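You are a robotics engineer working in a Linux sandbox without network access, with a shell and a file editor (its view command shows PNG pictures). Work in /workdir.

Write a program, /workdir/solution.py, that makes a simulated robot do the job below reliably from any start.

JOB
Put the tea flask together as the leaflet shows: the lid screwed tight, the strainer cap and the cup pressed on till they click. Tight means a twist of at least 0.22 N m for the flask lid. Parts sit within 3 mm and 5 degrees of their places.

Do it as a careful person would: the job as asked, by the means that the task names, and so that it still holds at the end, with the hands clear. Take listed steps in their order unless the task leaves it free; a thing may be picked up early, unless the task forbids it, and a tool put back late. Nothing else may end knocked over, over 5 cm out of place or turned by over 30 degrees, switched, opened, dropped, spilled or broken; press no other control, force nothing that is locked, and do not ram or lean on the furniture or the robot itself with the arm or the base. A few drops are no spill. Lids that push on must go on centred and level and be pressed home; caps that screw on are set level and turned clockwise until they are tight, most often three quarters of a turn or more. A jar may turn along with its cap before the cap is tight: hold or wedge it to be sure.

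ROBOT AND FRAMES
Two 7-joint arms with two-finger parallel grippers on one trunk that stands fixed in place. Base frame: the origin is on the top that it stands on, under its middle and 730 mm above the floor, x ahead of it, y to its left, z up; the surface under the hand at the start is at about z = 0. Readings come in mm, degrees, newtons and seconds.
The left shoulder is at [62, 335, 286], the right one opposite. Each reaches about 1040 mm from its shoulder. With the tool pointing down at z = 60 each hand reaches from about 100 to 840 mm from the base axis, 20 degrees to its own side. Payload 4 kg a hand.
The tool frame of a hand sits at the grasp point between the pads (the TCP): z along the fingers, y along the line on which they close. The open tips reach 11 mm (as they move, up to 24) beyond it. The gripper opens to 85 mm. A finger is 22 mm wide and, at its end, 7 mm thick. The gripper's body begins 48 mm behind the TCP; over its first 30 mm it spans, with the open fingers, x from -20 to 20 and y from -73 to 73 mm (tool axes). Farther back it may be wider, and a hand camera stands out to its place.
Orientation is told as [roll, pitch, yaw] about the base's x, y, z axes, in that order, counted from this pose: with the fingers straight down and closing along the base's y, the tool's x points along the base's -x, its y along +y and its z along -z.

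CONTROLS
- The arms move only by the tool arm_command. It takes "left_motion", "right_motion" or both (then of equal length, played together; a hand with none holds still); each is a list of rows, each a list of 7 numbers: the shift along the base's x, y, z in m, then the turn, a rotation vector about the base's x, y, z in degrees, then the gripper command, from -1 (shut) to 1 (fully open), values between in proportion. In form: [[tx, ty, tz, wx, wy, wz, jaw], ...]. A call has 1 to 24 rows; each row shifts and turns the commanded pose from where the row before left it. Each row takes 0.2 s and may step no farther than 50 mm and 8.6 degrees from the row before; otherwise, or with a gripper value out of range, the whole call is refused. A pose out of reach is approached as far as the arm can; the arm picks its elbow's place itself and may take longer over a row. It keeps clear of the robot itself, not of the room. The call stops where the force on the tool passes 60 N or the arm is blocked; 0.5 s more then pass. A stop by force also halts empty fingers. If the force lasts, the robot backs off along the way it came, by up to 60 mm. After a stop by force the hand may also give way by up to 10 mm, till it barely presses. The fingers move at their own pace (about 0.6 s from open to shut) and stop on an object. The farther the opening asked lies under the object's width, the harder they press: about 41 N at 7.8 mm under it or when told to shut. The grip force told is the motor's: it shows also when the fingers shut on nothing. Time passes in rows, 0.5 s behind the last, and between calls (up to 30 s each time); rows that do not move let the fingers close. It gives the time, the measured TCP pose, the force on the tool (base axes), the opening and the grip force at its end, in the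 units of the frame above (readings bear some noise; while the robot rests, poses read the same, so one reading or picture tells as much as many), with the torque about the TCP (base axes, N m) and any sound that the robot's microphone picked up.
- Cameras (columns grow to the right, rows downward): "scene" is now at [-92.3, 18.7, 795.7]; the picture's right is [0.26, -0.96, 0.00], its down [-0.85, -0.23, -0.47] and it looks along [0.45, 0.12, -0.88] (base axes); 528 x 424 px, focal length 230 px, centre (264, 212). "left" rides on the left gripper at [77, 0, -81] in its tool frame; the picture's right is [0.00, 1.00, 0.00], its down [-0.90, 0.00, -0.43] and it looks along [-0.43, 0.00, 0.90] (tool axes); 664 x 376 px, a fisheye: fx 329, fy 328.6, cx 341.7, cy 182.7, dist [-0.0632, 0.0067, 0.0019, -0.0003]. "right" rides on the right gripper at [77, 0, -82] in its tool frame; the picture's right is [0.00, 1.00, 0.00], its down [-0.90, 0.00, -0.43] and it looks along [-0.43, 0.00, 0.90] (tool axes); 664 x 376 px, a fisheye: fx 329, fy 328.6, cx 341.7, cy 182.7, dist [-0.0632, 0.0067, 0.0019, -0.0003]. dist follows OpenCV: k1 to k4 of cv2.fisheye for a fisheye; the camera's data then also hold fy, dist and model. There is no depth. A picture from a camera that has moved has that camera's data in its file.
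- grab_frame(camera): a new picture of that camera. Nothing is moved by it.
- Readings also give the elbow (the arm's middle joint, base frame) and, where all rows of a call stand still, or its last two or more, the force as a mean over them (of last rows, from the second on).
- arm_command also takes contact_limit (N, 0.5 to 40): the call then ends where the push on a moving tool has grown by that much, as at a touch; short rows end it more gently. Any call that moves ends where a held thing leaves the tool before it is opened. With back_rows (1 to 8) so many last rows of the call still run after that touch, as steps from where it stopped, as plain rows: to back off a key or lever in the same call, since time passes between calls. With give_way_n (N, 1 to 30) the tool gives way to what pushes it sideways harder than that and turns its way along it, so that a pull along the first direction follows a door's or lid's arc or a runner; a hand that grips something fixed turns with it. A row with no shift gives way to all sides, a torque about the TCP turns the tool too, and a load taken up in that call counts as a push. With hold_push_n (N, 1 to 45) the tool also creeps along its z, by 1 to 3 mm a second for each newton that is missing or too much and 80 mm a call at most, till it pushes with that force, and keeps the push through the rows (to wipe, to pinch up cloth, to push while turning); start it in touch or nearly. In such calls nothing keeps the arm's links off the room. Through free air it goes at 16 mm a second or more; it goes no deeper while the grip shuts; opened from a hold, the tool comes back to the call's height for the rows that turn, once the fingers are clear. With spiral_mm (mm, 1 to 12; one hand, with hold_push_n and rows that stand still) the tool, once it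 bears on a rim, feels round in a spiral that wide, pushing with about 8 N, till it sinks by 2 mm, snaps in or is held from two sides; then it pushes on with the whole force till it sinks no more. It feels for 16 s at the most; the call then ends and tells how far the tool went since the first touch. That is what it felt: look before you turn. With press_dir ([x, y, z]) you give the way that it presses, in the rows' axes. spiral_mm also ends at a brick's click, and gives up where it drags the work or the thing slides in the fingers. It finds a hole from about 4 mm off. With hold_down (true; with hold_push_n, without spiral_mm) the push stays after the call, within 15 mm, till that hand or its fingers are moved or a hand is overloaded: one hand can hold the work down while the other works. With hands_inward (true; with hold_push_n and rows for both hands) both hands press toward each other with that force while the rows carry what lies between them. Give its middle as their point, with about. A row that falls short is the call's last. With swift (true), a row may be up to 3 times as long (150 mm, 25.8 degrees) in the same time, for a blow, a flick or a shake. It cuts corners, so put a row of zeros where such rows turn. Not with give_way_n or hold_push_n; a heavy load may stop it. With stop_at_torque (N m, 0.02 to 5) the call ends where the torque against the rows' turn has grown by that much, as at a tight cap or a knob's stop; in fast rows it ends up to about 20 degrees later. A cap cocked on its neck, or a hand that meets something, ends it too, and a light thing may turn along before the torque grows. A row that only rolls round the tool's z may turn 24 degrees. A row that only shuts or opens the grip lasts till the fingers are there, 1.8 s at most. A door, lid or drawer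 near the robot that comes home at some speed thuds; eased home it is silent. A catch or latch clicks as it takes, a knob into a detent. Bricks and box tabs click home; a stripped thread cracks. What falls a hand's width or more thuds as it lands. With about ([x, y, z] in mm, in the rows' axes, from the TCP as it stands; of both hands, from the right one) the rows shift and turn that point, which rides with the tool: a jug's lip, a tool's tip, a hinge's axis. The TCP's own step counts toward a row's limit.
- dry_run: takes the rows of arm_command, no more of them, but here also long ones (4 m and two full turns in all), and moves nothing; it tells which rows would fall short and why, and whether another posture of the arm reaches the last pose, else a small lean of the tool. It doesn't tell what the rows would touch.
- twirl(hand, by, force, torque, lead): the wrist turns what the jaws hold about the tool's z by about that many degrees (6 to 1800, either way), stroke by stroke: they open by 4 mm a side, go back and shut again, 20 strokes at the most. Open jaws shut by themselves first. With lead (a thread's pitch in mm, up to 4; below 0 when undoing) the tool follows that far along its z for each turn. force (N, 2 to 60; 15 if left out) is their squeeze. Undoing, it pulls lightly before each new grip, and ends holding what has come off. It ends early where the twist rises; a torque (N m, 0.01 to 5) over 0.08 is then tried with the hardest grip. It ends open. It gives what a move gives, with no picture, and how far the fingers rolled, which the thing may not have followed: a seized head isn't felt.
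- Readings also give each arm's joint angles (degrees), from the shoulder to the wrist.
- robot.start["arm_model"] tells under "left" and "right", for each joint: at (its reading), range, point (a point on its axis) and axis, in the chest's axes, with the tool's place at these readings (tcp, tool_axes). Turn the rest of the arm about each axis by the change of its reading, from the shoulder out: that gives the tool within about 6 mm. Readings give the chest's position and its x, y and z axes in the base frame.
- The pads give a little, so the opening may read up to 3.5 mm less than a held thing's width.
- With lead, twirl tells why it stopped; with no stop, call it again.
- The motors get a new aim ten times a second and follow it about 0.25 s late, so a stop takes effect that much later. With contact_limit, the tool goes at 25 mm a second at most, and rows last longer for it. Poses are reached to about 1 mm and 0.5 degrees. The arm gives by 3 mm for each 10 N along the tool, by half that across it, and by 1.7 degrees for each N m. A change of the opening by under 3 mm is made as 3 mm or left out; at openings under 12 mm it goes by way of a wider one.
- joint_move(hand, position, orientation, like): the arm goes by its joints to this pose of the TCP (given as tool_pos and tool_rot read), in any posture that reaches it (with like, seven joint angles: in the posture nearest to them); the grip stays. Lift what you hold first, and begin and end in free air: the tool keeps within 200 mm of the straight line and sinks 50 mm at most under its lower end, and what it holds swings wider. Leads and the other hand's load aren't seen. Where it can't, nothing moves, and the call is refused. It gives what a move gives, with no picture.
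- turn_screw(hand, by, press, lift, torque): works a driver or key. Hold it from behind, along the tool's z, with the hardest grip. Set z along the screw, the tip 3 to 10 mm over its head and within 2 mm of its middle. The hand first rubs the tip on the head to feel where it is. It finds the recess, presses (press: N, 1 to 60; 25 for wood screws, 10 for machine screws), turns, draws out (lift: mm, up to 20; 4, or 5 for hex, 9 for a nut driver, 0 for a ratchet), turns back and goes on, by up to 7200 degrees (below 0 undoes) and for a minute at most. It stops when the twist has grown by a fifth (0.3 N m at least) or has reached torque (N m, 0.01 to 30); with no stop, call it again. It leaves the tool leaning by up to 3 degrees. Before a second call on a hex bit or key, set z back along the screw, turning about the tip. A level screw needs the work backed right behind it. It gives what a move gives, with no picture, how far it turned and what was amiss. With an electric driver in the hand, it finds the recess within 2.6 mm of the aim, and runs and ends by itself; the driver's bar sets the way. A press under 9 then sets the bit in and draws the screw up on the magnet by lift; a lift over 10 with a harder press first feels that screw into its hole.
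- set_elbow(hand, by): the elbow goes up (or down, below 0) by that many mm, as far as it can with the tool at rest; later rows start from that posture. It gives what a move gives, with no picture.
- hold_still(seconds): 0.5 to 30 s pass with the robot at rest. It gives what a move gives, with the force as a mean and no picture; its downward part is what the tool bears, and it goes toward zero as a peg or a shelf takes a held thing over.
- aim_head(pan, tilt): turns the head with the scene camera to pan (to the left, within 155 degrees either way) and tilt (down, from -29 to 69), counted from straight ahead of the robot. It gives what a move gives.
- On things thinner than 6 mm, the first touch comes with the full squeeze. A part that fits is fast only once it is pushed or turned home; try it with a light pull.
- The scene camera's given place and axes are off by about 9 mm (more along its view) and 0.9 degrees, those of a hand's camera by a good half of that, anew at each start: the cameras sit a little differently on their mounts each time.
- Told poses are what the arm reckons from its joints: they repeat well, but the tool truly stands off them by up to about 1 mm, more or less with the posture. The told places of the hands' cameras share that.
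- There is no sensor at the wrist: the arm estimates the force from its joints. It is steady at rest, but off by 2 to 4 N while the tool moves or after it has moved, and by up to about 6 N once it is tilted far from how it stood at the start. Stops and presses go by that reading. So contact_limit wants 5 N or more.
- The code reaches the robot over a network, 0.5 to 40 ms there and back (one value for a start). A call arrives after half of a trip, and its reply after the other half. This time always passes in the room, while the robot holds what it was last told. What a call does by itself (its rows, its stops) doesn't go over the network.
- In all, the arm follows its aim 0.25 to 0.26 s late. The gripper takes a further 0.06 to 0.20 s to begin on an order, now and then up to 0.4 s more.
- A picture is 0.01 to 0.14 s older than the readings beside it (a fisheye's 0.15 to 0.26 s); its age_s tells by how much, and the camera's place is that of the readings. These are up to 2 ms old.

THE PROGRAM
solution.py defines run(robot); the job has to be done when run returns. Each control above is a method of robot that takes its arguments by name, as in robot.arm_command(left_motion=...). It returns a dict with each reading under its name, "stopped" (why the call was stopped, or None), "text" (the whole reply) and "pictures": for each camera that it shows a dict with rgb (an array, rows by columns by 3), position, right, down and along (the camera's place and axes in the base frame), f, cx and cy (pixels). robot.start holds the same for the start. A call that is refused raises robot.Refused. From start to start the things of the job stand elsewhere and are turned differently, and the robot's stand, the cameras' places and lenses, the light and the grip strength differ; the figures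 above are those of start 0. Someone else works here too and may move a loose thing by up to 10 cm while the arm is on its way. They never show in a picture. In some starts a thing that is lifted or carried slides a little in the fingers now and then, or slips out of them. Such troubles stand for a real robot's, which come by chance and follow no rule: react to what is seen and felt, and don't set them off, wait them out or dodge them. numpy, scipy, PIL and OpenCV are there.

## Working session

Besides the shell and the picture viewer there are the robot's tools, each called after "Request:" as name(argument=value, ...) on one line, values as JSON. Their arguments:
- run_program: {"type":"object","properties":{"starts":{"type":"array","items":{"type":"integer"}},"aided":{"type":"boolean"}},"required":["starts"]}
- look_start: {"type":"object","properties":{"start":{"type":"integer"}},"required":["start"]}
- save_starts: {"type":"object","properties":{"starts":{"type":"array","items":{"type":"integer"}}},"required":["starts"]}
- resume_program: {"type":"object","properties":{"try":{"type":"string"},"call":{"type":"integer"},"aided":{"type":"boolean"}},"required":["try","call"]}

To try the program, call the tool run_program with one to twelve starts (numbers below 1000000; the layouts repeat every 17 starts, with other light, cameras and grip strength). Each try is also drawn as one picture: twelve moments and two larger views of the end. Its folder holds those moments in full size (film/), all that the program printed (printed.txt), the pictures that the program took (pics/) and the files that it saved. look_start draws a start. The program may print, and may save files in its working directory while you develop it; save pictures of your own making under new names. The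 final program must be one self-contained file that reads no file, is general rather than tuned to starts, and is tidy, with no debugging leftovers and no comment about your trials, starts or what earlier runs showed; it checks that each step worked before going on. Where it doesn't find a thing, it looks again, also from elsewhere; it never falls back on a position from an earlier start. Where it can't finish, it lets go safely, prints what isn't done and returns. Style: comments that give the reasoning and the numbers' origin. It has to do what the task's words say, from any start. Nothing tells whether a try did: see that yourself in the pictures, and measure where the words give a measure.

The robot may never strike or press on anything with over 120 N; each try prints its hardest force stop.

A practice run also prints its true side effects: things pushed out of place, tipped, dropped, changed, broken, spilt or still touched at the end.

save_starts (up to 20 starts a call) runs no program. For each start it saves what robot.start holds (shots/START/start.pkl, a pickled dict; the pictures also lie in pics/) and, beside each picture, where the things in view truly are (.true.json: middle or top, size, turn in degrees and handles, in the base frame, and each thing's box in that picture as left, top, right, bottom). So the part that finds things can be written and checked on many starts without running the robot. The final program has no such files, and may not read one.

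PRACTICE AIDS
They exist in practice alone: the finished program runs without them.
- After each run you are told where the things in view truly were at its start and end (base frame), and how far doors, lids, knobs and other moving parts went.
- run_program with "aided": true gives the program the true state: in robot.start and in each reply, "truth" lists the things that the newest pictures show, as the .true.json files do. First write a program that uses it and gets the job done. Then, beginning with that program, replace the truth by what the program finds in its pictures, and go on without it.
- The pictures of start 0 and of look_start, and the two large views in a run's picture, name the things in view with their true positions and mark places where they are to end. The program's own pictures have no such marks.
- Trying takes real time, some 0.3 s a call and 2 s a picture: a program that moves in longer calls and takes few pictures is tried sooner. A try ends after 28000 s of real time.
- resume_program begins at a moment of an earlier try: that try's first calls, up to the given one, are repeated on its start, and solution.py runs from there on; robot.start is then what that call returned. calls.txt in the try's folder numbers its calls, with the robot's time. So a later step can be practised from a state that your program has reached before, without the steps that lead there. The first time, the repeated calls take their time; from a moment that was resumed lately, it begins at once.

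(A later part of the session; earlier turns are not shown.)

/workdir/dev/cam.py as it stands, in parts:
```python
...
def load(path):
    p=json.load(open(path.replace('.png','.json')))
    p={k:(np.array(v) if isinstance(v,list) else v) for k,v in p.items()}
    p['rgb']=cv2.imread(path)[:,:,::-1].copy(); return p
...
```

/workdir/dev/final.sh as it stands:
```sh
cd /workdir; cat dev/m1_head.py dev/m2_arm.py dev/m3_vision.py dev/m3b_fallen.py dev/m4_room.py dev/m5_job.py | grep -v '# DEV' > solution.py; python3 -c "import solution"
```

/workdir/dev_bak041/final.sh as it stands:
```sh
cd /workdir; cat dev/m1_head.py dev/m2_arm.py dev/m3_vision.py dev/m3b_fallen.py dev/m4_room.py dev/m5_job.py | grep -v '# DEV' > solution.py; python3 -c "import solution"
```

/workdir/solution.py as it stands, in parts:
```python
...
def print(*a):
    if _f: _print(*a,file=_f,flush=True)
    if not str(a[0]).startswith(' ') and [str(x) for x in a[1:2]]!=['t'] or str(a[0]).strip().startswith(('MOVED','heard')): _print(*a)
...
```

Request:
run_program(starts=[66,5], aided=true)

```text
start 66: the program ran to its end; ended at 1033 s after 645 calls; force stops 0; side effects: none; picture: runs/051_start66/film.png
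truly, at the start (base frame, mm): tea flask middle [318.0, -196.0, 74.0], turned 23.0 degrees; seal ring middle [229.0, 149.0, 5.0], turned -171.0 degrees; tea strainer middle [304.0, 110.0, 33.0], turned 109.0 degrees; strainer cap middle [146.0, 45.0, 11.0], turned -130.0 degrees; flask lid middle [318.0, 231.0, 27.0], turned 177.0 degrees; flask cup middle [124.0, 149.0, 20.0], turned -170.0 degrees; flask leaflet middle [556.0, 131.0, 133.0], turned -99.0 degrees; tall guest glass middle [392.0, -283.0, 50.0], turned 99.0 degrees; dimpled guest glass middle [310.0, -288.0, 28.0], turned 37.0 degrees; guest cup middle [480.0, -283.0, 36.0], turned -86.0 degrees; guest cup middle [224.0, -283.0, 36.0], turned 111.0 degrees; guest cup middle [311.0, -375.0, 36.0], turned -50.0 degrees; dimpled guest glass middle [395.0, -380.0, 28.0], turned 50.0 degrees; guest cup middle [478.0, -379.0, 36.0], turned 51.0 degrees
truly, at the end (base frame, mm): tea flask middle [316.0, -196.0, 74.0], turned 66.0 degrees; seal ring middle [315.0, -196.0, 125.0], turned -144.0 degrees; tea strainer middle [316.0, -196.0, 126.0], turned 114.0 degrees; flask lid middle [316.0, -196.0, 156.0], turned 167.0 degrees; flask cup middle [316.0, -196.0, 167.0], turned 136.0 degrees; tall guest glass middle [392.0, -283.0, 50.0], turned 99.0 degrees; dimpled guest glass middle [310.0, -288.0, 28.0], turned 37.0 degrees; guest cup middle [224.0, -283.0, 36.0], turned 111.0 degrees; guest cup middle [311.0, -375.0, 36.0], turned -50.0 degrees; guest cup middle [480.0, -283.0, 36.0], turned -86.0 degrees; dimpled guest glass middle [395.0, -380.0, 28.0], turned 50.0 degrees; dimpled guest glass middle [225.0, -379.0, 28.0], turned 99.0 degrees; guest cup middle [478.0, -379.0, 36.0], turned 51.0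 degrees; flask leaflet middle [556.0, 131.0, 133.0], turned -99.0 degrees
PLAN {'strainer': 'lift', 'lid': 'way', 'cup': 'lift', 'strainer cap': 'way', 'seal ring': 'way'}
DROP seal ring [271.4 -24.4 250. ]
Trying again: the seal ring slipped out of the fingers.
    MOVED seal ring [229.0, 149.0, 74.0] -> [272.0, -17.0, 5.0] tilt 0 t 133.9 ['jl', 'look_round', 'seen_on_flask']
Trying again: the hand missed the strainer.
    MOVED strainer [304.0, 110.0, 33.0] -> [401.0, 89.0, 33.0] tilt 0 t 252.5 ['jl', 'look_round', 'inspect']
DROP strainer [399.2  88.3 135.9]
Trying again: the strainer slipped out of the fingers.
    MOVED strainer [401.0, 88.0, 33.0] -> [426.0, 148.0, 20.0] tilt 86 t 302.9 ['jl', 'look_round', 'seen_on_flask']
    MOVED strainer [426.0, 148.0, 20.0] -> [300.0, -28.0, 33.0] tilt 0 t 409.4 ['jl', 'look_round', 'inspect']
DROP strainer cap [230.2 -76.4 250. ]
Trying again: the strainer cap slipped out of the fingers.
    MOVED strainer cap [147.0, 45.0, 79.0] -> [212.0, -56.0, 11.0] tilt 0 t 516.8 ['jl', 'look_round', 'seen_on_flask']
DROP lid [316.3  16.9 250. ]
Trying again: the lid slipped out of the fingers.
    MOVED lid [317.0, 230.0, 94.0] -> [314.0, 18.0, 27.0] tilt 0 t 646.4 ['jl', 'look_round', 'seen_on_flask']
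DROP cup [123.1 147.4 101. ]
Trying again: the cup slipped out of the fingers.
    MOVED cup [124.0, 149.0, 20.0] -> [146.0, 142.0, 20.0] tilt 0 t 921.0 ['jl', 'look_round', 'seen_on_flask']
The flask is put together.

start 5: the program ran to its end; ended at 1150 s after 700 calls; force stops 0; side effects: none; picture: runs/051_start5/film.png
truly, at the start (base frame, mm): tea flask middle [306.0, -59.0, 74.0], turned -139.0 degrees; seal ring middle [245.0, -158.0, 5.0], turned -135.0 degrees; tea strainer middle [390.0, 42.0, 33.0], turned -63.0 degrees; strainer cap middle [372.0, -162.0, 11.0], turned -115.0 degrees; flask lid middle [496.0, -46.0, 27.0], turned 65.0 degrees; flask cup middle [567.0, -193.0, 20.0], turned 114.0 degrees; flask leaflet middle [456.0, 218.0, 133.0], turned -2.0 degrees; guest cup middle [733.0, -126.0, 36.0], turned -159.0 degrees
truly, at the end (base frame, mm): tea flask middle [306.0, -59.0, 74.0], turned -99.0 degrees; seal ring middle [306.0, -59.0, 125.0], turned -54.0 degrees; flask lid middle [306.0, -59.0, 156.0], turned -11.0 degrees; flask cup middle [306.0, -59.0, 167.0], turned 150.0 degrees; flask leaflet middle [456.0, 219.0, 133.0], turned -2.0 degrees
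PLAN {'strainer': 'way', 'lid': 'way', 'cup': 'lift', 'strainer cap': 'lift', 'seal ring': 'flask'}
DROP seal ring [303.8 -59.2 183.8]
Trying again: the seal ring slipped out of the fingers.
DROP strainer [347.8  -8.7 250. ]
Trying again: the strainer slipped out of the fingers.
    MOVED strainer [286.0, 63.0, 20.0] -> [287.0, -186.0, 33.0] tilt 0 t 345.9 ['jl', 'look_round', 'inspect']
Trying again: the hand missed the strainer.
    MOVED strainer [287.0, -186.0, 33.0] -> [303.0, -131.0, 33.0] tilt 0 t 392.2 ['jl', 'look_round', 'inspect']
DROP strainer cap [ 370.7 -161.4  101.7]
Trying again: the strainer cap slipped out of the fingers.
DROP lid [399.8 -51.5 250. ]
Trying again: the lid slipped out of the fingers.
    MOVED lid [495.0, -46.0, 94.0] -> [188.0, 70.0, 26.0] tilt 90 t 638.7 ['jl', 'look_round', 'seen_on_flask']
    MOVED lid [188.0, 70.0, 26.0] -> [238.0, -182.0, 27.0] tilt 0 t 758.4 ['jl', 'look_round', 'inspect']
DROP cup [ 565.6 -192.8  101. ]
Trying again: the cup slipped out of the fingers.
The flask is put together.
```

Request:
run_program(starts=[10,14,7], aided=true)

```text
start 10: the program ran to its end; ended at 995 s after 640 calls; force stops 0; side effects: none; picture: runs/052_start10/film.png
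truly, at the start (base frame, mm): tea flask middle [273.0, 377.0, 74.0], turned 9.0 degrees; seal ring middle [193.0, 596.0, 5.0], turned 143.0 degrees; tea strainer middle [227.0, 457.0, 33.0], turned 103.0 degrees; strainer cap middle [188.0, 774.0, 11.0], turned -45.0 degrees; flask lid middle [203.0, 695.0, 27.0], turned 16.0 degrees; flask cup middle [128.0, 495.0, 20.0], turned -166.0 degrees; guest cup middle [428.0, 70.0, 36.0], turned 51.0 degrees; guest set leaflet middle [557.0, -235.0, 160.0], turned -90.0 degrees; dimpled guest glass middle [345.0, 70.0, 28.0], turned 50.0 degrees; guest cup middle [430.0, 167.0, 36.0], turned -86.0 degrees; tall guest glass middle [343.0, 167.0, 50.0], turned 99.0 degrees; guest cup middle [261.0, 75.0, 36.0], turned -50.0 degrees; small tray middle [280.0, -115.0, 9.0], turned -90.0 degrees; dimpled guest glass middle [260.0, 162.0, 28.0], turned 37.0 degrees
truly, at the end (base frame, mm): tea flask middle [273.0, 377.0, 74.0], turned 49.0 degrees; seal ring middle [273.0, 377.0, 125.0], turned 130.0 degrees; tea strainer middle [274.0, 376.0, 126.0], turned 29.0 degrees; flask lid middle [273.0, 377.0, 156.0], turned 13.0 degrees; flask cup middle [273.0, 377.0, 167.0], turned 138.0 degrees; tall guest glass middle [343.0, 167.0, 50.0], turned 99.0 degrees; dimpled guest glass middle [260.0, 162.0, 28.0], turned 37.0 degrees; guest cup middle [174.0, 167.0, 36.0], turned 111.0 degrees; guest cup middle [430.0, 167.0, 36.0], turned -86.0 degrees; flask leaflet middle [502.0, 580.0, 133.0], turned -96.0 degrees; guest set leaflet middle [557.0, -235.0, 160.0], turned -90.0 degrees; guest cup middle [428.0, 70.0, 36.0], turned 51.0 degrees; guest cup middle [261.0, 75.0, 36.0], turned -50.0 degrees; dimpled guest glass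 middle [345.0, 70.0, 28.0], turned 50.0 degrees; dimpled guest glass middle [176.0, 71.0, 28.0], turned 99.0 degrees; small tray middle [280.0, -115.0, 9.0], turned -90.0 degrees
PLAN {'strainer': 'way', 'lid': 'way', 'cup': 'lift', 'strainer cap': 'way', 'seal ring': 'lift'}
DROP seal ring [193.5 595.4  90. ]
Trying again: the seal ring slipped out of the fingers.
DROP strainer [252.3 418.  250. ]
Trying again: the strainer slipped out of the fingers.
DROP strainer cap [231.5 575.4 250. ]
Trying again: the strainer cap slipped out of the fingers.
    MOVED strainer cap [188.0, 774.0, 79.0] -> [231.0, 596.0, 11.0] tilt 0 t 383.0 ['jl', 'look_round', 'seen_on_flask']
    MOVED lid [203.0, 695.0, 27.0] -> [256.0, 617.0, 27.0] tilt 0 t 486.6 ['jl', 'still_there', 'fetch']
Trying again: the lid is no longer where it was.
DROP lid [265.2 496.9 250. ]
Trying again: the lid slipped out of the fingers.
    MOVED lid [257.0, 616.0, 95.0] -> [287.0, 464.0, 26.0] tilt 90 t 543.7 ['jl', 'look_round', 'seen_on_flask']
    MOVED lid [287.0, 464.0, 26.0] -> [161.0, 688.0, 27.0] tilt 0 t 653.3 ['jl', 'look_round', 'inspect']
DROP cup [130.4 498.6 103.5]
Trying again: the cup slipped out of the fingers.
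The flask is put together.

start 14: the program ran to its end; ended at 1259 s after 769 calls; force stops 0; side effects: none; picture: runs/052_start14/film.png
truly, at the start (base frame, mm): tea flask middle [300.0, 26.0, 74.0], turned -100.0 degrees; seal ring middle [243.0, 267.0, 5.0], turned 23.0 degrees; tea strainer middle [229.0, 158.0, 33.0], turned -134.0 degrees; strainer cap middle [62.0, 114.0, 11.0], turned 101.0 degrees; flask lid middle [189.0, -85.0, 27.0], turned -123.0 degrees; flask cup middle [332.0, 194.0, 20.0], turned -169.0 degrees; flask leaflet middle [563.0, 173.0, 133.0], turned -77.0 degrees; tall guest glass middle [392.0, -183.0, 50.0], turned 99.0 degrees; dimpled guest glass middle [310.0, -188.0, 28.0], turned 37.0 degrees; guest cup middle [480.0, -183.0, 36.0], turned -86.0 degrees; guest cup middle [224.0, -183.0, 36.0], turned 111.0 degrees; guest cup middle [311.0, -275.0, 36.0], turned -50.0 degrees; dimpled guest glass middle [395.0, -280.0, 28.0], turned 50.0 degrees; guest cup middle [478.0, -279.0, 36.0], turned 51.0 degrees; dimpled guest glass middle [225.0, -279.0, 28.0], turned 99.0 degrees
truly, at the end (base frame, mm): tea flask middle [300.0, 29.0, 74.0], turned -57.0 degrees; seal ring middle [300.0, 29.0, 125.0], turned 91.0 degrees; tea strainer middle [300.0, 30.0, 126.0], turned -6.0 degrees; flask lid middle [300.0, 29.0, 156.0], turned -95.0 degrees; flask cup middle [300.0, 29.0, 167.0], turned -155.0 degrees; tall guest glass middle [392.0, -183.0, 50.0], turned 99.0 degrees; guest cup middle [224.0, -183.0, 36.0], turned 111.0 degrees; dimpled guest glass middle [310.0, -188.0, 28.0], turned 37.0 degrees; flask leaflet middle [563.0, 173.0, 133.0], turned -77.0 degrees; guest cup middle [480.0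, -183.0, 36.0], turned -86.0 degrees; guest cup middle [311.0, -275.0, 36.0], turned -50.0 degrees; dimpled guest glass middle [225.0, -279.0, 28.0], turned 99.0 degrees; dimpled guest glass middle [395.0, -280.0, 28.0], turned 50.0 degrees; guest cup middle [478.0, -279.0, 36.0], turned 51.0 degrees
PLAN {'strainer': 'way', 'lid': 'lift', 'cup': 'way', 'strainer cap': 'way', 'seal ring': 'way'}
Trying again: the seal ring slipped out of the fingers.
    MOVED seal ring [242.0, 267.0, 73.0] -> [249.0, 264.0, 5.0] tilt 0 t 136.0 ['jl', 'look_round', 'seen_on_flask']
DROP seal ring [274.3 145.6 250. ]
Trying again: the seal ring slipped out of the fingers.
    MOVED seal ring [249.0, 264.0, 73.0] -> [426.0, 91.0, 5.0] tilt 180 t 208.7 ['jl', 'look_round', 'seen_on_flask']
DROP strainer [264.   92.3 250. ]
Trying again: the strainer slipped out of the fingers.
    MOVED strainer [229.0, 158.0, 33.0] -> [347.0, 56.0, 19.0] tilt 87 t 374.5 ['jl', 'look_round', 'seen_on_flask']
    MOVED cup [332.0, 194.0, 20.0] -> [337.0, 203.0, 20.0] tilt 0 t 374.5 ['jl', 'look_round', 'seen_on_flask']
    MOVED strainer [347.0, 56.0, 19.0] -> [398.0, 105.0, 20.0] tilt 86 t 471.2 ['jl', 'still_lying', 'surround_fallen']
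    MOVED strainer [398.0, 105.0, 20.0] -> [195.0, 157.0, 33.0] tilt 0 t 517.8 ['jl', 'look_round', 'inspect']
DROP strainer cap [180.3  70.2 250. ]
Trying again: the strainer cap slipped out of the fingers.
    MOVED strainer cap [61.0, 114.0, 79.0] -> [164.0, 72.0, 11.0] tilt 0 t 633.1 ['jl', 'look_round', 'seen_on_flask']
DROP lid [189.3 -84.9 116.5]
Trying again: the lid slipped out of the fingers.
DROP cup [318.8 116.1 250. ]
Trying again: the cup slipped out of the fingers.
    MOVED cup [336.0, 203.0, 88.0] -> [219.0, 169.0, 20.0] tilt 0 t 1170.2 ['jl', 'look_round', 'inspect']
The flask is put together.

start 7: the program ran to its end; ended at 922 s after 616 calls; force stops 0; side effects: none; picture: runs/052_start7/film.png
truly, at the start (base frame, mm): tea flask middle [451.0, -235.0, 74.0], turned -99.0 degrees; seal ring middle [391.0, -111.0, 5.0], turned 48.0 degrees; tea strainer middle [508.0, -93.0, 33.0], turned 12.0 degrees; strainer cap middle [446.0, -30.0, 11.0], turned 79.0 degrees; flask lid middle [346.0, -270.0, 27.0], turned -121.0 degrees; flask cup middle [619.0, -19.0, 20.0], turned -80.0 degrees; flask leaflet middle [439.0, 167.0, 133.0], turned 10.0 degrees; tall guest glass middle [733.0, 42.0, 50.0], turned -171.0 degrees; guest cup middle [733.0, -126.0, 36.0], turned -159.0 degrees; dimpled guest glass middle [738.0, -40.0, 28.0], turned 127.0 degrees
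truly, at the end (base frame, mm): tea flask middle [451.0, -236.0, 74.0], turned 133.0 degrees; seal ring middle [451.0, -236.0, 125.0], turned -132.0 degrees; tea strainer middle [451.0, -236.0, 126.0], turned -140.0 degrees; strainer cap middle [451.0, -236.0, 164.0], turned -65.0 degrees; flask lid middle [451.0, -236.0, 156.0], turned 87.0 degrees; flask cup middle [451.0, -236.0, 167.0], turned -97.0 degrees; flask leaflet middle [439.0, 167.0, 133.0], turned 10.0 degrees; guest cup middle [733.0, -126.0, 36.0], turned -159.0 degrees; dimpled guest glass middle [738.0, -40.0, 28.0], turned 127.0 degrees
Trying again: the hand missed the seal ring.
    MOVED seal ring [391.0, -111.0, 5.0] -> [326.0, -43.0, 5.0] tilt 0 t 123.2 ['jl', 'look_round', 'inspect']
PLAN {'strainer': 'flask', 'lid': 'way', 'cup': 'way', 'strainer cap': 'lift', 'seal ring': 'lift'}
DROP seal ring [325.5 -43.1  90. ]
Trying again: the seal ring slipped out of the fingers.
DROP strainer [ 450.5 -236.2  229.7]
Trying again: the strainer slipped out of the fingers.
DROP strainer cap [445.9 -30.3 101.7]
Trying again: the strainer cap slipped out of the fingers.
    MOVED strainer cap [446.0, -30.0, 11.0] -> [462.0, -6.0, 11.0] tilt 0 t 357.5 ['jl', 'look_round', 'seen_on_flask']
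DROP lid [ 398.5 -253.3  250. ]
Trying again: the lid slipped out of the fingers.
    MOVED lid [344.0, -271.0, 94.0] -> [396.0, -251.0, 27.0] tilt 0 t 482.6 ['jl', 'look_round', 'seen_on_flask']
Trying again: the left hand has no way to [ 359. -265.   98.].
Trying again: the left hand has no way to [ 359. -266.   98.].
DROP cup [ 534.9 -127.5  250. ]
Trying again: the cup slipped out of the fingers.
    MOVED cup [619.0, -19.0, 89.0] -> [535.0, -127.0, 20.0] tilt 0 t 823.6 ['jl', 'look_round', 'seen_on_flask']
The flask is put together.
```

```bash
cd /workdir && sh dev/final.sh && cp solution.py final_v2.py && wc solution.py && awk 'length>112{print FILENAME": "FNR": "length}' solution.py; grep -n -i -E 'DEV|trial|start [0-9]|debug|truth|open\(|earlier run' solution.py; grep -n 'print(' solution.py; python3 -m pyflakes solution.py 2>&1 | head; python3 - <<'EOF'
import ast,re
s=open('/workdir/solution.py').read(); t=ast.parse(s)
names=set()
for n in ast.walk(t):
    if isinstance(n,(ast.FunctionDef,ast.ClassDef)): names.add(n.name)
    if isinstance(n,ast.Name) and isinstance(n.ctx,ast.Store): names.add(n.id)
    if isinstance(n,ast.Attribute) and isinstance(n.ctx,ast.Store): names.add(n.attr)
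    if isinstance(n,ast.alias): names.add(n.asname or n.name)
print([n for n in names if len(re.findall(r'\b'+n+r'\b',s))<2])
for f in ast.walk(t):
    if isinstance(f,ast.FunctionDef):
        st={n.id for n in ast.walk(f) if isinstance(n,ast.Name) and isinstance(n.ctx,ast.Store)}|{a.arg for a in f.args.args}
        ld={n.id for n in ast.walk(f) if isinstance(n,ast.Name) and isinstance(n.ctx,ast.Load)}
        u=st-ld-{'_','self'}
        if u: print(f.name,u)
EOF
```

```text
 1731 11514 92723 solution.py
1710:                print(f"Trying again: {trouble}.")
1724:        print("The flask is put together.")
1727:        print(f"Not done: {trouble}. Still to be fitted: {left}.")
1731:            print(f"The hands are not clear: {further}.")
python3.13: No module named pyflakes
['run']
```

Request:
run_program(starts=[71,72,73,74,75,76,77,78,79,80,81,82])

```text
start 71: the program ran to its end; ended at 633 s after 392 calls; force stops 0; side effects: none; picture: runs/053_start71/film.png
truly, at the start (base frame, mm): tea flask middle [365.0, -121.0, 74.0], turned 173.0 degrees; seal ring middle [400.0, -45.0, 5.0], turned -170.0 degrees; tea strainer middle [281.0, -97.0, 33.0], turned 129.0 degrees; strainer cap middle [190.0, -240.0, 11.0], turned -68.0 degrees; flask lid middle [455.0, -177.0, 27.0], turned 154.0 degrees; flask cup middle [546.0, -13.0, 20.0], turned -14.0 degrees; flask leaflet middle [462.0, 182.0, 133.0], turned 0.0 degrees; tall guest glass middle [733.0, 42.0, 50.0], turned -171.0 degrees; guest cup middle [733.0, 130.0, 36.0], turned 4.0 degrees; dimpled guest glass middle [738.0, -40.0, 28.0], turned 127.0 degrees; guest cup middle [733.0, -126.0, 36.0], turned -159.0 degrees; guest cup middle [825.0, -39.0, 36.0], turned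 40.0 degrees; dimpled guest glass middle [830.0, 45.0, 28.0], turned 140.0 degrees; guest cup middle [829.0, 128.0, 36.0], turned 141.0 degrees; dimpled guest glass middle [829.0, -125.0, 28.0], turned -171.0 degrees
truly, at the end (base frame, mm): tea flask middle [366.0, -122.0, 74.0], turned -150.0 degrees; seal ring middle [366.0, -122.0, 125.0], turned 150.0 degrees; tea strainer middle [365.0, -123.0, 126.0], turned 176.0 degrees; strainer cap middle [365.0, -123.0, 164.0], turned -7.0 degrees; flask lid middle [366.0, -122.0, 156.0], turned -162.0 degrees; flask cup middle [366.0, -122.0, 167.0], turned -13.0 degrees; flask leaflet middle [462.0, 182.0, 133.0], turned 0.0 degrees; guest cup middle [733.0, -126.0, 36.0], turned -159.0 degrees
The flask is put together.

start 72: the program ran to its end; ended at 597 s after 385 calls; force stops 0; side effects: none; picture: runs/053_start72/film.png
truly, at the start (base frame, mm): tea flask middle [304.0, -108.0, 74.0], turned -77.0 degrees; seal ring middle [466.0, -86.0, 5.0], turned 3.0 degrees; tea strainer middle [534.0, -187.0, 33.0], turned -32.0 degrees; strainer cap middle [480.0, 12.0, 11.0], turned 169.0 degrees; flask lid middle [197.0, -106.0, 27.0], turned 79.0 degrees; flask cup middle [563.0, -58.0, 20.0], turned 151.0 degrees; flask leaflet middle [434.0, 171.0, 133.0], turned 2.0 degrees; tall guest glass middle [733.0, 42.0, 50.0], turned -171.0 degrees; guest cup middle [733.0, 130.0, 36.0], turned 4.0 degrees; dimpled guest glass middle [738.0, -40.0, 28.0], turned 127.0 degrees; guest cup middle [733.0, -126.0, 36.0], turned -159.0 degrees; guest cup middle [825.0, -39.0, 36.0], turned 40.0 degrees; dimpled guest glass middle [830.0, 45.0, 28.0], turned 140.0 degrees; guest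 cup middle [829.0, 128.0, 36.0], turned 141.0 degrees; dimpled guest glass middle [829.0, -125.0, 28.0], turned -171.0 degrees
truly, at the end (base frame, mm): tea flask middle [306.0, -108.0, 74.0], turned -37.0 degrees; seal ring middle [306.0, -108.0, 125.0], turned 52.0 degrees; tea strainer middle [307.0, -108.0, 126.0], turned 35.0 degrees; strainer cap middle [307.0, -108.0, 164.0], turned -165.0 degrees; flask lid middle [306.0, -108.0, 156.0], turned 96.0 degrees; flask cup middle [306.0, -108.0, 167.0], turned 165.0 degrees; flask leaflet middle [434.0, 171.0, 133.0], turned 2.0 degrees
The flask is put together.

start 73: the program ran to its end; ended at 593 s after 375 calls; force stops 0; side effects: none; picture: runs/053_start73/film.png
truly, at the start (base frame, mm): tea flask middle [306.0, -59.0, 74.0], turned -139.0 degrees; seal ring middle [245.0, -158.0, 5.0], turned -135.0 degrees; tea strainer middle [390.0, 42.0, 33.0], turned -63.0 degrees; strainer cap middle [372.0, -162.0, 11.0], turned -115.0 degrees; flask lid middle [496.0, -46.0, 27.0], turned 65.0 degrees; flask cup middle [567.0, -193.0, 20.0], turned 114.0 degrees; flask leaflet middle [456.0, 218.0, 133.0], turned -2.0 degrees; guest cup middle [733.0, -126.0, 36.0], turned -159.0 degrees; guest cup middle [733.0, 130.0, 36.0], turned 4.0 degrees
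truly, at the end (base frame, mm): tea flask middle [306.0, -57.0, 74.0], turned -96.0 degrees; seal ring middle [306.0, -57.0, 125.0], turned -82.0 degrees; tea strainer middle [306.0, -57.0, 126.0], turned -28.0 degrees; strainer cap middle [306.0, -57.0, 164.0], turned -48.0 degrees; flask lid middle [306.0, -57.0, 156.0], turned 117.0 degrees; flask cup middle [306.0, -57.0, 167.0], turned 146.0 degrees; flask leaflet middle [456.0, 218.0, 133.0], turned -2.0 degrees
The flask is put together.

start 74: the program ran to its end; ended at 595 s after 380 calls; force stops 0; side effects: none; picture: runs/053_start74/film.png
truly, at the start (base frame, mm): tea flask middle [378.0, -206.0, 74.0], turned -142.0 degrees; seal ring middle [204.0, -209.0, 5.0], turned 103.0 degrees; tea strainer middle [586.0, -132.0, 33.0], turned -128.0 degrees; strainer cap middle [322.0, 21.0, 11.0], turned -158.0 degrees; flask lid middle [456.0, -115.0, 27.0], turned 55.0 degrees; flask cup middle [551.0, -51.0, 20.0], turned -164.0 degrees; flask leaflet middle [444.0, 212.0, 133.0], turned -7.0 degrees; tall guest glass middle [733.0, 42.0, 50.0], turned -171.0 degrees; dimpled guest glass middle [738.0, -40.0, 28.0], turned 127.0 degrees; guest cup middle [733.0, -126.0, 36.0], turned -159.0 degrees; guest cup middle [733.0, 130.0, 36.0], turned 4.0 degrees; guest cup middle [825.0, -39.0, 36.0], turned 40.0 degrees; dimpled guest glass middle [830.0, 45.0, 28.0], turned 140.0 degrees; dimpled guest glass middle [829.0, -125.0, 28.0], turned -171.0 degrees; guest cup middle [829.0, 128.0, 36.0], turned 141.0 degrees
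truly, at the end (base frame, mm): tea flask middle [380.0, -205.0, 74.0], turned -98.0 degrees; seal ring middle [380.0, -206.0, 125.0], turned 148.0 degrees; tea strainer middle [380.0, -206.0, 126.0], turned -80.0 degrees; strainer cap middle [380.0, -206.0, 164.0], turned -146.0 degrees; flask lid middle [380.0, -205.0, 156.0], turned 87.0 degrees; flask cup middle [380.0, -205.0, 167.0], turned -172.0 degrees; flask leaflet middle [444.0, 212.0, 133.0], turned -7.0 degrees; guest cup middle [733.0, -126.0, 36.0], turned -159.0 degrees
The flask is put together.

start 75: the program ran to its end; ended at 713 s after 443 calls; force stops 0; side effects: none; picture: runs/053_start75/film.png
truly, at the start (base frame, mm): tea flask middle [451.0, -235.0, 74.0], turned -99.0 degrees; seal ring middle [391.0, -111.0, 5.0], turned 48.0 degrees; tea strainer middle [508.0, -93.0, 33.0], turned 12.0 degrees; strainer cap middle [446.0, -30.0, 11.0], turned 79.0 degrees; flask lid middle [346.0, -270.0, 27.0], turned -121.0 degrees; flask cup middle [619.0, -19.0, 20.0], turned -80.0 degrees; flask leaflet middle [439.0, 167.0, 133.0], turned 10.0 degrees; tall guest glass middle [733.0, 42.0, 50.0], turned -171.0 degrees; dimpled guest glass middle [738.0, -40.0, 28.0], turned 127.0 degrees; guest cup middle [733.0, -126.0, 36.0], turned -159.0 degrees; guest cup middle [733.0, 130.0, 36.0], turned 4.0 degrees; guest cup middle [825.0, -39.0, 36.0], turned 40.0 degrees; dimpled guest glass middle [830.0, 45.0, 28.0], turned 140.0 degrees; dimpled guest glass middle [829.0, -125.0, 28.0], turned -171.0 degrees; guest cup middle [829.0, 128.0, 36.0], turned 141.0 degrees
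truly, at the end (base frame, mm): tea flask middle [454.0, -235.0, 74.0], turned -54.0 degrees; seal ring middle [455.0, -235.0, 125.0], turned 74.0 degrees; tea strainer middle [453.0, -235.0, 126.0], turned 41.0 degrees; strainer cap middle [453.0, -235.0, 164.0], turned 101.0 degrees; flask lid middle [454.0, -235.0, 156.0], turned 37.0 degrees; flask cup middle [454.0, -235.0, 167.0], turned -106.0 degrees; flask leaflet middle [439.0, 167.0, 133.0], turned 10.0 degrees; guest cup middle [733.0, -126.0, 36.0], turned -159.0 degrees; dimpled guest glass middle [738.0, -40.0, 28.0], turned 127.0 degrees
Trying again: the lid slipped out of the fingers.
The flask is put together.

start 76: the program ran to its end; ended at 568 s after 368 calls; force stops 0; side effects: none; picture: runs/053_start76/film.png
truly, at the start (base frame, mm): tea flask middle [282.0, -121.0, 74.0], turned 176.0 degrees; seal ring middle [159.0, -100.0, 5.0], turned -119.0 degrees; tea strainer middle [353.0, 9.0, 33.0], turned 97.0 degrees; strainer cap middle [283.0, 9.0, 11.0], turned -172.0 degrees; flask lid middle [564.0, -36.0, 27.0], turned 52.0 degrees; flask cup middle [358.0, -82.0, 20.0], turned 84.0 degrees; flask leaflet middle [391.0, 223.0, 133.0], turned 8.0 degrees; guest cup middle [733.0, 130.0, 36.0], turned 4.0 degrees; tall guest glass middle [733.0, 42.0, 50.0], turned -171.0 degrees
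truly, at the end (base frame, mm): tea flask middle [283.0, -118.0, 74.0], turned -147.0 degrees; seal ring middle [283.0, -118.0, 125.0], turned -109.0 degrees; tea strainer middle [283.0, -117.0, 126.0], turned 125.0 degrees; strainer cap middle [283.0, -117.0, 164.0], turned -147.0 degrees; flask lid middle [283.0, -118.0, 156.0], turned 95.0 degrees; flask cup middle [283.0, -118.0, 167.0], turned 89.0 degrees; flask leaflet middle [391.0, 223.0, 133.0], turned 8.0 degrees; cracked propeller middle [-65.0, -170.0, 16.0], turned 20.0 degrees
The flask is put together.

start 77: the program ran to its end; ended at 587 s after 383 calls; force stops 0; side effects: none; picture: runs/053_start77/film.png
truly, at the start (base frame, mm): tea flask middle [266.0, 594.0, 74.0], turned -95.0 degrees; seal ring middle [241.0, 760.0, 5.0], turned 147.0 degrees; tea strainer middle [135.0, 661.0, 33.0], turned -161.0 degrees; strainer cap middle [344.0, 803.0, 11.0], turned 69.0 degrees; flask lid middle [270.0, 442.0, 27.0], turned 125.0 degrees; flask cup middle [111.0, 559.0, 20.0], turned -105.0 degrees; small tray middle [330.0, 35.0, 9.0], turned -90.0 degrees; guest set leaflet middle [607.0, -85.0, 160.0], turned -90.0 degrees; guest cup middle [311.0, 225.0, 36.0], turned -50.0 degrees; dimpled guest glass middle [395.0, 220.0, 28.0], turned 50.0 degrees; guest cup middle [478.0, 220.0, 36.0], turned 51.0 degrees; dimpled guest glass middle [226.0, 221.0, 28.0], turned 99.0 degrees; tall guest glass middle [393.0, 317.0, 50.0], turned 99.0 degrees; dimpled guest glass middle [310.0, 312.0, 28.0], turned 37.0 degrees; guest cup middle [480.0, 317.0, 36.0], turned -86.0 degrees; guest cup middle [224.0, 317.0, 36.0], turned 111.0 degrees
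truly, at the end (base frame, mm): tea flask middle [267.0, 596.0, 74.0], turned -50.0 degrees; seal ring middle [267.0, 595.0, 125.0], turned 175.0 degrees; tea strainer middle [268.0, 596.0, 126.0], turned 147.0 degrees; flask lid middle [267.0, 596.0, 156.0], turned -172.0 degrees; flask cup middle [267.0, 596.0, 167.0], turned -129.0 degrees; guest cup middle [224.0, 317.0, 36.0], turned 111.0 degrees; flask leaflet middle [536.0, 777.0, 133.0], turned -96.0 degrees; dimpled guest glass middle [310.0, 312.0, 28.0], turned 37.0 degrees; tall guest glass middle [393.0, 317.0, 50.0], turned 99.0 degrees; guest set leaflet middle [607.0, -85.0, 160.0], turned -90.0 degrees; small tray middle [330.0, 35.0, 9.0], turned -90.0 degrees; guest cup middle [311.0, 225.0, 36.0], turned -50.0 degrees; dimpled guest glass middle [395.0, 220.0, 28.0], turned 50.0 degrees; guest cup middle [480.0, 317.0, 36.0], turned -86.0 degrees; guest cup middle [478.0, 220.0, 36.0], turned 51.0 degrees; dimpled guest glass middle [226.0, 221.0, 28.0], turned 99.0 degrees
Trying again: the strainer is no longer where it was.
The flask is put together.

start 78: the program ran to its end; ended at 866 s after 539 calls; force stops 0; side effects: none; picture: runs/053_start78/film.png
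truly, at the start (base frame, mm): tea flask middle [273.0, 377.0, 74.0], turned 9.0 degrees; seal ring middle [193.0, 596.0, 5.0], turned 143.0 degrees; tea strainer middle [227.0, 457.0, 33.0], turned 103.0 degrees; strainer cap middle [188.0, 774.0, 11.0], turned -45.0 degrees; flask lid middle [203.0, 695.0, 27.0], turned 16.0 degrees; flask cup middle [128.0, 495.0, 20.0], turned -166.0 degrees; guest cup middle [428.0, 70.0, 36.0], turned 51.0 degrees; guest cup middle [430.0, 167.0, 36.0], turned -86.0 degrees; tall guest glass middle [343.0, 167.0, 50.0], turned 99.0 degrees; dimpled guest glass middle [345.0, 70.0, 28.0], turned 50.0 degrees; guest cup middle [261.0, 75.0, 36.0], turned -50.0 degrees; dimpled guest glass middle [260.0, 162.0, 28.0], turned 37.0 degrees; guest set leaflet middle [557.0, -235.0, 160.0], turned -90.0 degrees; dimpled guest glass middle [176.0, 71.0, 28.0], turned 99.0 degrees; guest cup middle [174.0, 167.0, 36.0], turned 111.0 degrees; small tray middle [280.0, -115.0, 9.0], turned -90.0 degrees
truly, at the end (base frame, mm): tea flask middle [274.0, 375.0, 74.0], turned 54.0 degrees; seal ring middle [275.0, 375.0, 125.0], turned 132.0 degrees; tea strainer middle [274.0, 375.0, 126.0], turned 78.0 degrees; flask lid middle [274.0, 375.0, 156.0], turned -31.0 degrees; flask cup middle [274.0, 375.0, 167.0], turned 138.0 degrees; tall guest glass middle [343.0, 167.0, 50.0], turned 99.0 degrees; dimpled guest glass middle [260.0, 162.0, 28.0], turned 37.0 degrees; guest cup middle [174.0, 167.0, 36.0], turned 111.0 degrees; guest cup middle [430.0, 167.0, 36.0], turned -86.0 degrees; flask leaflet middle [502.0, 580.0, 133.0], turned -96.0 degrees; guest cup middle [428.0, 70.0, 36.0], turned 51.0 degrees; guest cup middle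 [261.0, 75.0, 36.0], turned -50.0 degrees; dimpled guest glass middle [345.0, 70.0, 28.0], turned 50.0 degrees; dimpled guest glass middle [176.0, 71.0, 28.0], turned 99.0 degrees; guest set leaflet middle [557.0, -235.0, 160.0], turned -90.0 degrees; small tray middle [280.0, -115.0, 9.0], turned -90.0 degrees
Trying again: the seal ring slipped out of the fingers.
Trying again: the lid slipped out of the fingers.
Trying again: the lid met no table.
The flask is put together.

start 79: the program ran to its end; ended at 573 s after 363 calls; force stops 0; side effects: none; picture: runs/053_start79/film.png
truly, at the start (base frame, mm): tea flask middle [319.0, 53.0, 74.0], turned -158.0 degrees; seal ring middle [293.0, 365.0, 5.0], turned 72.0 degrees; tea strainer middle [217.0, 12.0, 33.0], turned 105.0 degrees; strainer cap middle [282.0, 194.0, 11.0], turned 27.0 degrees; flask lid middle [105.0, -4.0, 27.0], turned -63.0 degrees; flask cup middle [218.0, -74.0, 20.0], turned -120.0 degrees; guest cup middle [430.0, -283.0, 36.0], turned -86.0 degrees; tall guest glass middle [342.0, -283.0, 50.0], turned 99.0 degrees; flask leaflet middle [482.0, 148.0, 133.0], turned -86.0 degrees; dimpled guest glass middle [260.0, -288.0, 28.0], turned 37.0 degrees; guest cup middle [428.0, -379.0, 36.0], turned 51.0 degrees; dimpled guest glass middle [345.0, -380.0, 28.0], turned 50.0 degrees; guest cup middle [261.0, -375.0, 36.0], turned -50.0 degrees; guest cup middle [174.0, -283.0, 36.0], turned 111.0 degrees
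truly, at the end (base frame, mm): tea flask middle [322.0, 52.0, 74.0], turned -111.0 degrees; seal ring middle [322.0, 51.0, 125.0], turned 61.0 degrees; flask lid middle [322.0, 52.0, 156.0], turned -67.0 degrees; flask cup middle [322.0, 52.0, 167.0], turned -98.0 degrees; flask leaflet middle [482.0, 148.0, 133.0], turned -86.0 degrees; guest cup middle [430.0, -283.0, 36.0], turned -86.0 degrees; tall guest glass middle [342.0, -283.0, 50.0], turned 99.0 degrees; dimpled guest glass middle [260.0, -288.0, 28.0], turned 37.0 degrees; guest cup middle [174.0, -283.0, 36.0], turned 111.0 degrees
The flask is put together.

start 80: the program ran to its end; ended at 563 s after 363 calls; force stops 0; side effects: none; picture: runs/053_start80/film.png
truly, at the start (base frame, mm): tea flask middle [618.0, -264.0, 74.0], turned 167.0 degrees; seal ring middle [356.0, -267.0, 5.0], turned -51.0 degrees; tea strainer middle [183.0, -261.0, 33.0], turned -131.0 degrees; strainer cap middle [479.0, -50.0, 11.0], turned -15.0 degrees; flask lid middle [520.0, -206.0, 27.0], turned 15.0 degrees; flask cup middle [369.0, -107.0, 20.0], turned -157.0 degrees; flask leaflet middle [413.0, 177.0, 133.0], turned -2.0 degrees; guest cup middle [733.0, -126.0, 36.0], turned -159.0 degrees; tall guest glass middle [733.0, 42.0, 50.0], turned -171.0 degrees; dimpled guest glass middle [738.0, -40.0, 28.0], turned 127.0 degrees
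truly, at the end (base frame, mm): tea flask middle [619.0, -256.0, 74.0], turned -148.0 degrees; seal ring middle [618.0, -255.0, 125.0], turned -13.0 degrees; tea strainer middle [619.0, -255.0, 126.0], turned -160.0 degrees; strainer cap middle [619.0, -255.0, 164.0], turned 4.0 degrees; flask lid middle [619.0, -256.0, 156.0], turned 46.0 degrees; flask cup middle [619.0, -256.0, 167.0], turned 175.0 degrees; guest cup middle [733.0, -126.0, 36.0], turned -159.0 degrees; dimpled guest glass middle [738.0, -40.0, 28.0], turned 127.0 degrees; dimpled guest glass middle [829.0, -125.0, 28.0], turned -171.0 degrees; flask leaflet middle [413.0, 177.0, 133.0], turned -2.0 degrees; guest cup middle [825.0, -39.0, 36.0], turned 40.0 degrees; tall guest glass middle [733.0, 42.0, 50.0], turned -171.0 degrees; dimpled guest glass middle [830.0, 45.0, 28.0], turned 140.0 degrees
The flask is put together.

start 81: the program ran to its end; ended at 742 s after 455 calls; force stops 0; side effects: none; picture: runs/053_start81/film.png
truly, at the start (base frame, mm): tea flask middle [198.0, 6.0, 74.0], turned -10.0 degrees; seal ring middle [248.0, 122.0, 5.0], turned -59.0 degrees; tea strainer middle [189.0, 215.0, 33.0], turned -104.0 degrees; strainer cap middle [218.0, 305.0, 11.0], turned 129.0 degrees; flask lid middle [293.0, 215.0, 27.0], turned -79.0 degrees; flask cup middle [87.0, 143.0, 20.0], turned 61.0 degrees; ventilator leaflet middle [429.0, 800.0, 133.0], turned -90.0 degrees; flask leaflet middle [492.0, 216.0, 133.0], turned -74.0 degrees; tall guest glass middle [342.0, -233.0, 50.0], turned 99.0 degrees; guest cup middle [430.0, -233.0, 36.0], turned -86.0 degrees; wire guard middle [130.0, 800.0, 145.0], turned -90.0 degrees; new propeller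 middle [130.0, 800.0, 104.0], turned -90.0 degrees; dimpled guest glass middle [260.0, -238.0, 28.0], turned 37.0 degrees; cracked propeller middle [130.0, 565.0, 16.0], turned -70.0 degrees
truly, at the end (base frame, mm): tea flask middle [198.0, 6.0, 74.0], turned 29.0 degrees; seal ring middle [198.0, 5.0, 125.0], turned -17.0 degrees; flask lid middle [198.0, 6.0, 156.0], turned -88.0 degrees; flask cup middle [198.0, 6.0, 167.0], turned 42.0 degrees; guest cup middle [174.0, -233.0, 36.0], turned 111.0 degrees; dimpled guest glass middle [260.0, -238.0, 28.0], turned 37.0 degrees; tall guest glass middle [342.0, -233.0, 50.0], turned 99.0 degrees; flask leaflet middle [492.0, 216.0, 133.0], turned -74.0 degrees; guest cup middle [430.0, -233.0, 36.0], turned -86.0 degrees; guest cup middle [261.0, -325.0, 36.0], turned -50.0 degrees; dimpled guest glass middle [175.0, -329.0, 28.0], turned 99.0 degrees; dimpled guest glass middle [345.0, -330.0, 28.0], turned 50.0 degrees
Trying again: the strainer is no longer where it was.
Trying again: the right hand has no way to [180. 292. 123.].
The flask is put together.

start 82: the program ran to its end; ended at 649 s after 406 calls; force stops 0; side effects: none; picture: runs/053_start82/film.png
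truly, at the start (base frame, mm): tea flask middle [300.0, 26.0, 74.0], turned -100.0 degrees; seal ring middle [243.0, 267.0, 5.0], turned 23.0 degrees; tea strainer middle [229.0, 158.0, 33.0], turned -134.0 degrees; strainer cap middle [62.0, 114.0, 11.0], turned 101.0 degrees; flask lid middle [189.0, -85.0, 27.0], turned -123.0 degrees; flask cup middle [332.0, 194.0, 20.0], turned -169.0 degrees; tall guest glass middle [392.0, -183.0, 50.0], turned 99.0 degrees; guest cup middle [480.0, -183.0, 36.0], turned -86.0 degrees; flask leaflet middle [563.0, 173.0, 133.0], turned -77.0 degrees; guest cup middle [478.0, -280.0, 36.0], turned 51.0 degrees; dimpled guest glass middle [310.0, -188.0, 28.0], turned 37.0 degrees; dimpled guest glass middle [395.0, -280.0, 28.0], turned 50.0 degrees; guest cup middle [311.0, -275.0, 36.0], turned -50.0 degrees; guest cup middle [224.0, -183.0, 36.0], turned 111.0 degrees; dimpled guest glass middle [225.0, -279.0, 28.0], turned 99.0 degrees; small tray middle [330.0, -465.0, 9.0], turned -90.0 degrees
truly, at the end (base frame, mm): tea flask middle [301.0, 28.0, 74.0], turned -58.0 degrees; seal ring middle [301.0, 28.0, 125.0], turned 47.0 degrees; tea strainer middle [301.0, 28.0, 126.0], turned -95.0 degrees; flask lid middle [301.0, 28.0, 156.0], turned -93.0 degrees; flask cup middle [301.0, 28.0, 167.0], turned 167.0 degrees; tall guest glass middle [392.0, -183.0, 50.0], turned 99.0 degrees; guest cup middle [224.0, -183.0, 36.0], turned 111.0 degrees; dimpled guest glass middle [310.0, -188.0, 28.0], turned 37.0 degrees; flask leaflet middle [563.0, 173.0, 133.0], turned -77.0 degrees; guest cup middle [480.0, -183.0, 36.0], turned -86.0 degrees; guest cup middle [311.0, -275.0, 36.0], turned -50.0 degrees; dimpled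 guest glass middle [225.0, -279.0, 28.0], turned 99.0 degrees; dimpled guest glass middle [395.0, -280.0, 28.0], turned 50.0 degrees; guest cup middle [478.0, -280.0, 36.0], turned 51.0 degrees
The flask is put together.
```

View /workdir/runs/053_start78/film.png

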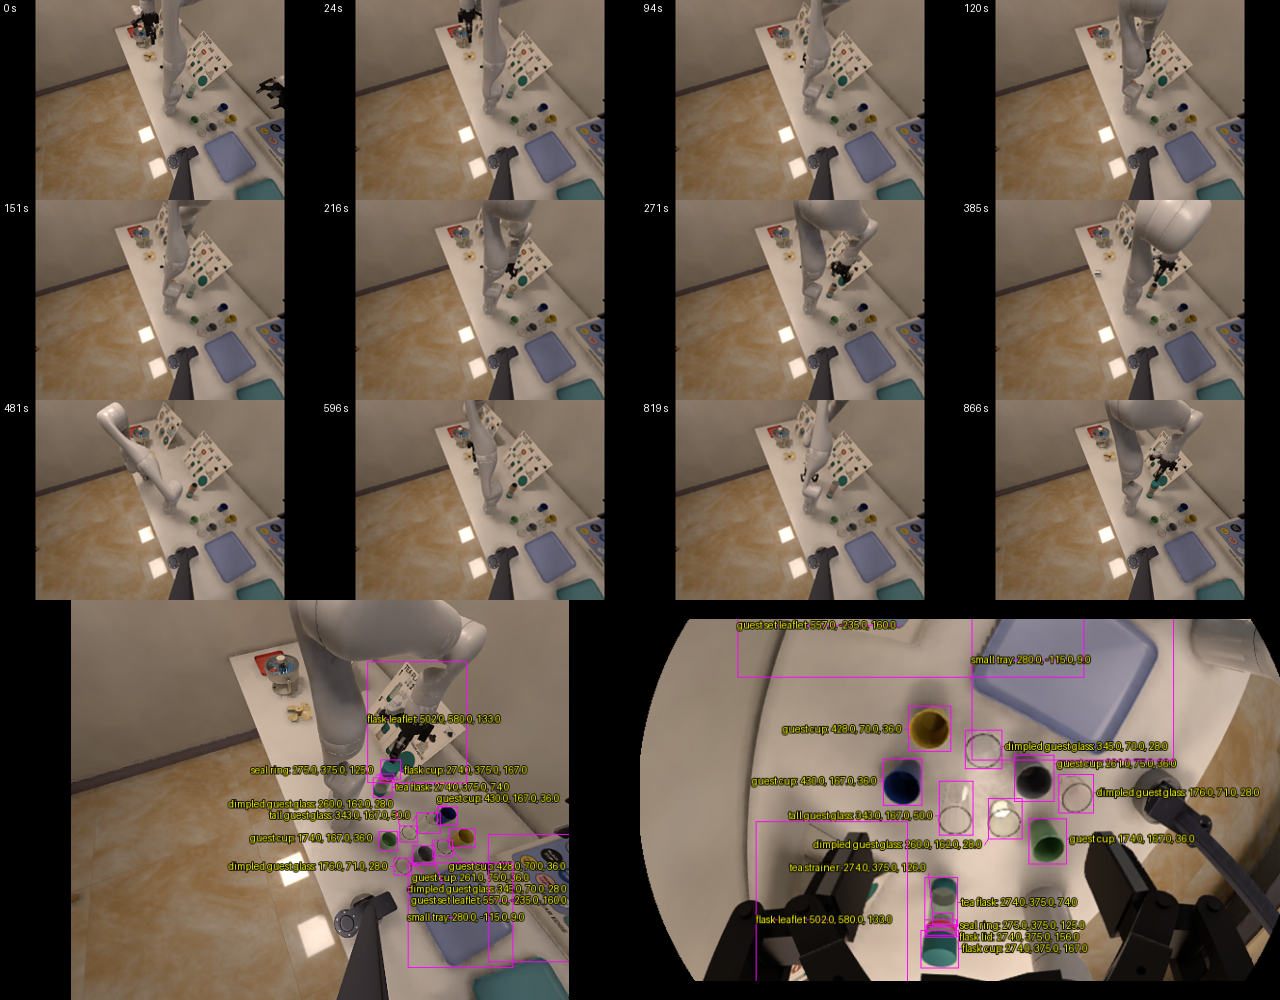

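```bash
cd /workdir && cmp solution.py final_v2.py && cmp solution.py runs/053_start82/solution.py && echo same; python3 - <<'EOF'
import glob,json,cv2,numpy as np
# for each try: the hand picture taken over the flask just before the lid was fetched, and the last one
out=[]
for s in (77,78,79,81,82):
    d=f'/workdir/runs/053_start{s}'; L=[l.split() for l in open(d+'/calls.txt')]
    P=sorted(p for p in glob.glob(d+'/pics/*.png') if 'scene' not in p)
    best=None
    for p in P:
        im=cv2.imread(p); c=im[60:230,270:410].astype(int); b,g,r=np.moveaxis(c,-1,0)
        orange=((r>1.6*g)&(r>110)).sum(); m=json.load(open(p[:-3]+'json'))
        dark=(c.max(axis=2)<75).sum(); teal=((g>1.5*r)&(g>50)).sum()
        sc=min(orange,500)*min(dark,2500)*(teal<600)*(dark<5000)
        if best is None or sc>best[0]: best=(sc,p)
    col=[cv2.resize(cv2.imread(p)[30:270,220:460],(260,260)) for p in (best[1],P[-1])]
    cv2.putText(col[0],f'{s} {best[1][-13:-4]}',(3,14),0,.5,(255,0,0)); out.append(np.vstack(col))
cv2.imwrite('/tmp/c.png',np.hstack(out))
EOF
```

```text
same
```

View /tmp/c.png

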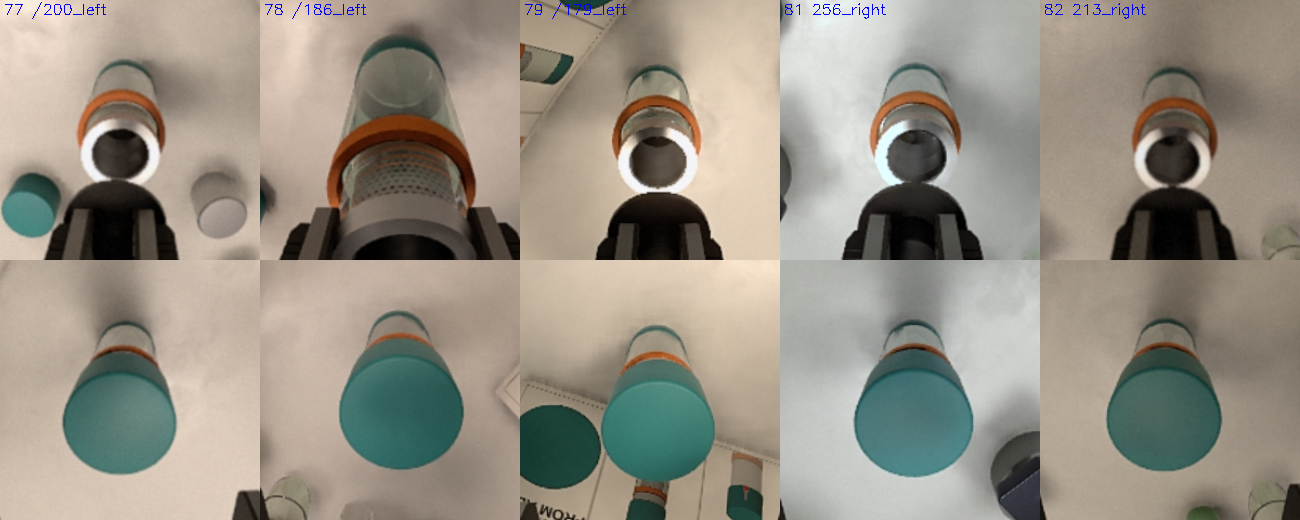

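```bash
cd /workdir && python3 - <<'EOF'
import glob,cv2,numpy as np
out=[]
for s,n,ks in ((77,200,(3,4)),(78,186,(15,16)),(79,179,(3,4)),(81,256,(3,4)),(82,213,(3,4))):
    P=sorted(p for p in glob.glob(f'runs/053_start{s}/pics/*.png') if 'scene' not in p)
    i=[int(p.split('/')[-1][:3]) for p in P].index(n); col=[]
    for k in ks:
        im=cv2.resize(cv2.imread(P[i+k])[30:270,220:460],(260,260)); cv2.putText(im,f'{s} {P[i+k].split("/")[-1][:3]}',(3,14),0,.5,(255,0,0)); col.append(im)
    out.append(np.vstack(col))
cv2.imwrite('/tmp/c.png',np.hstack(out))
EOF
```

```text
(no output)
```

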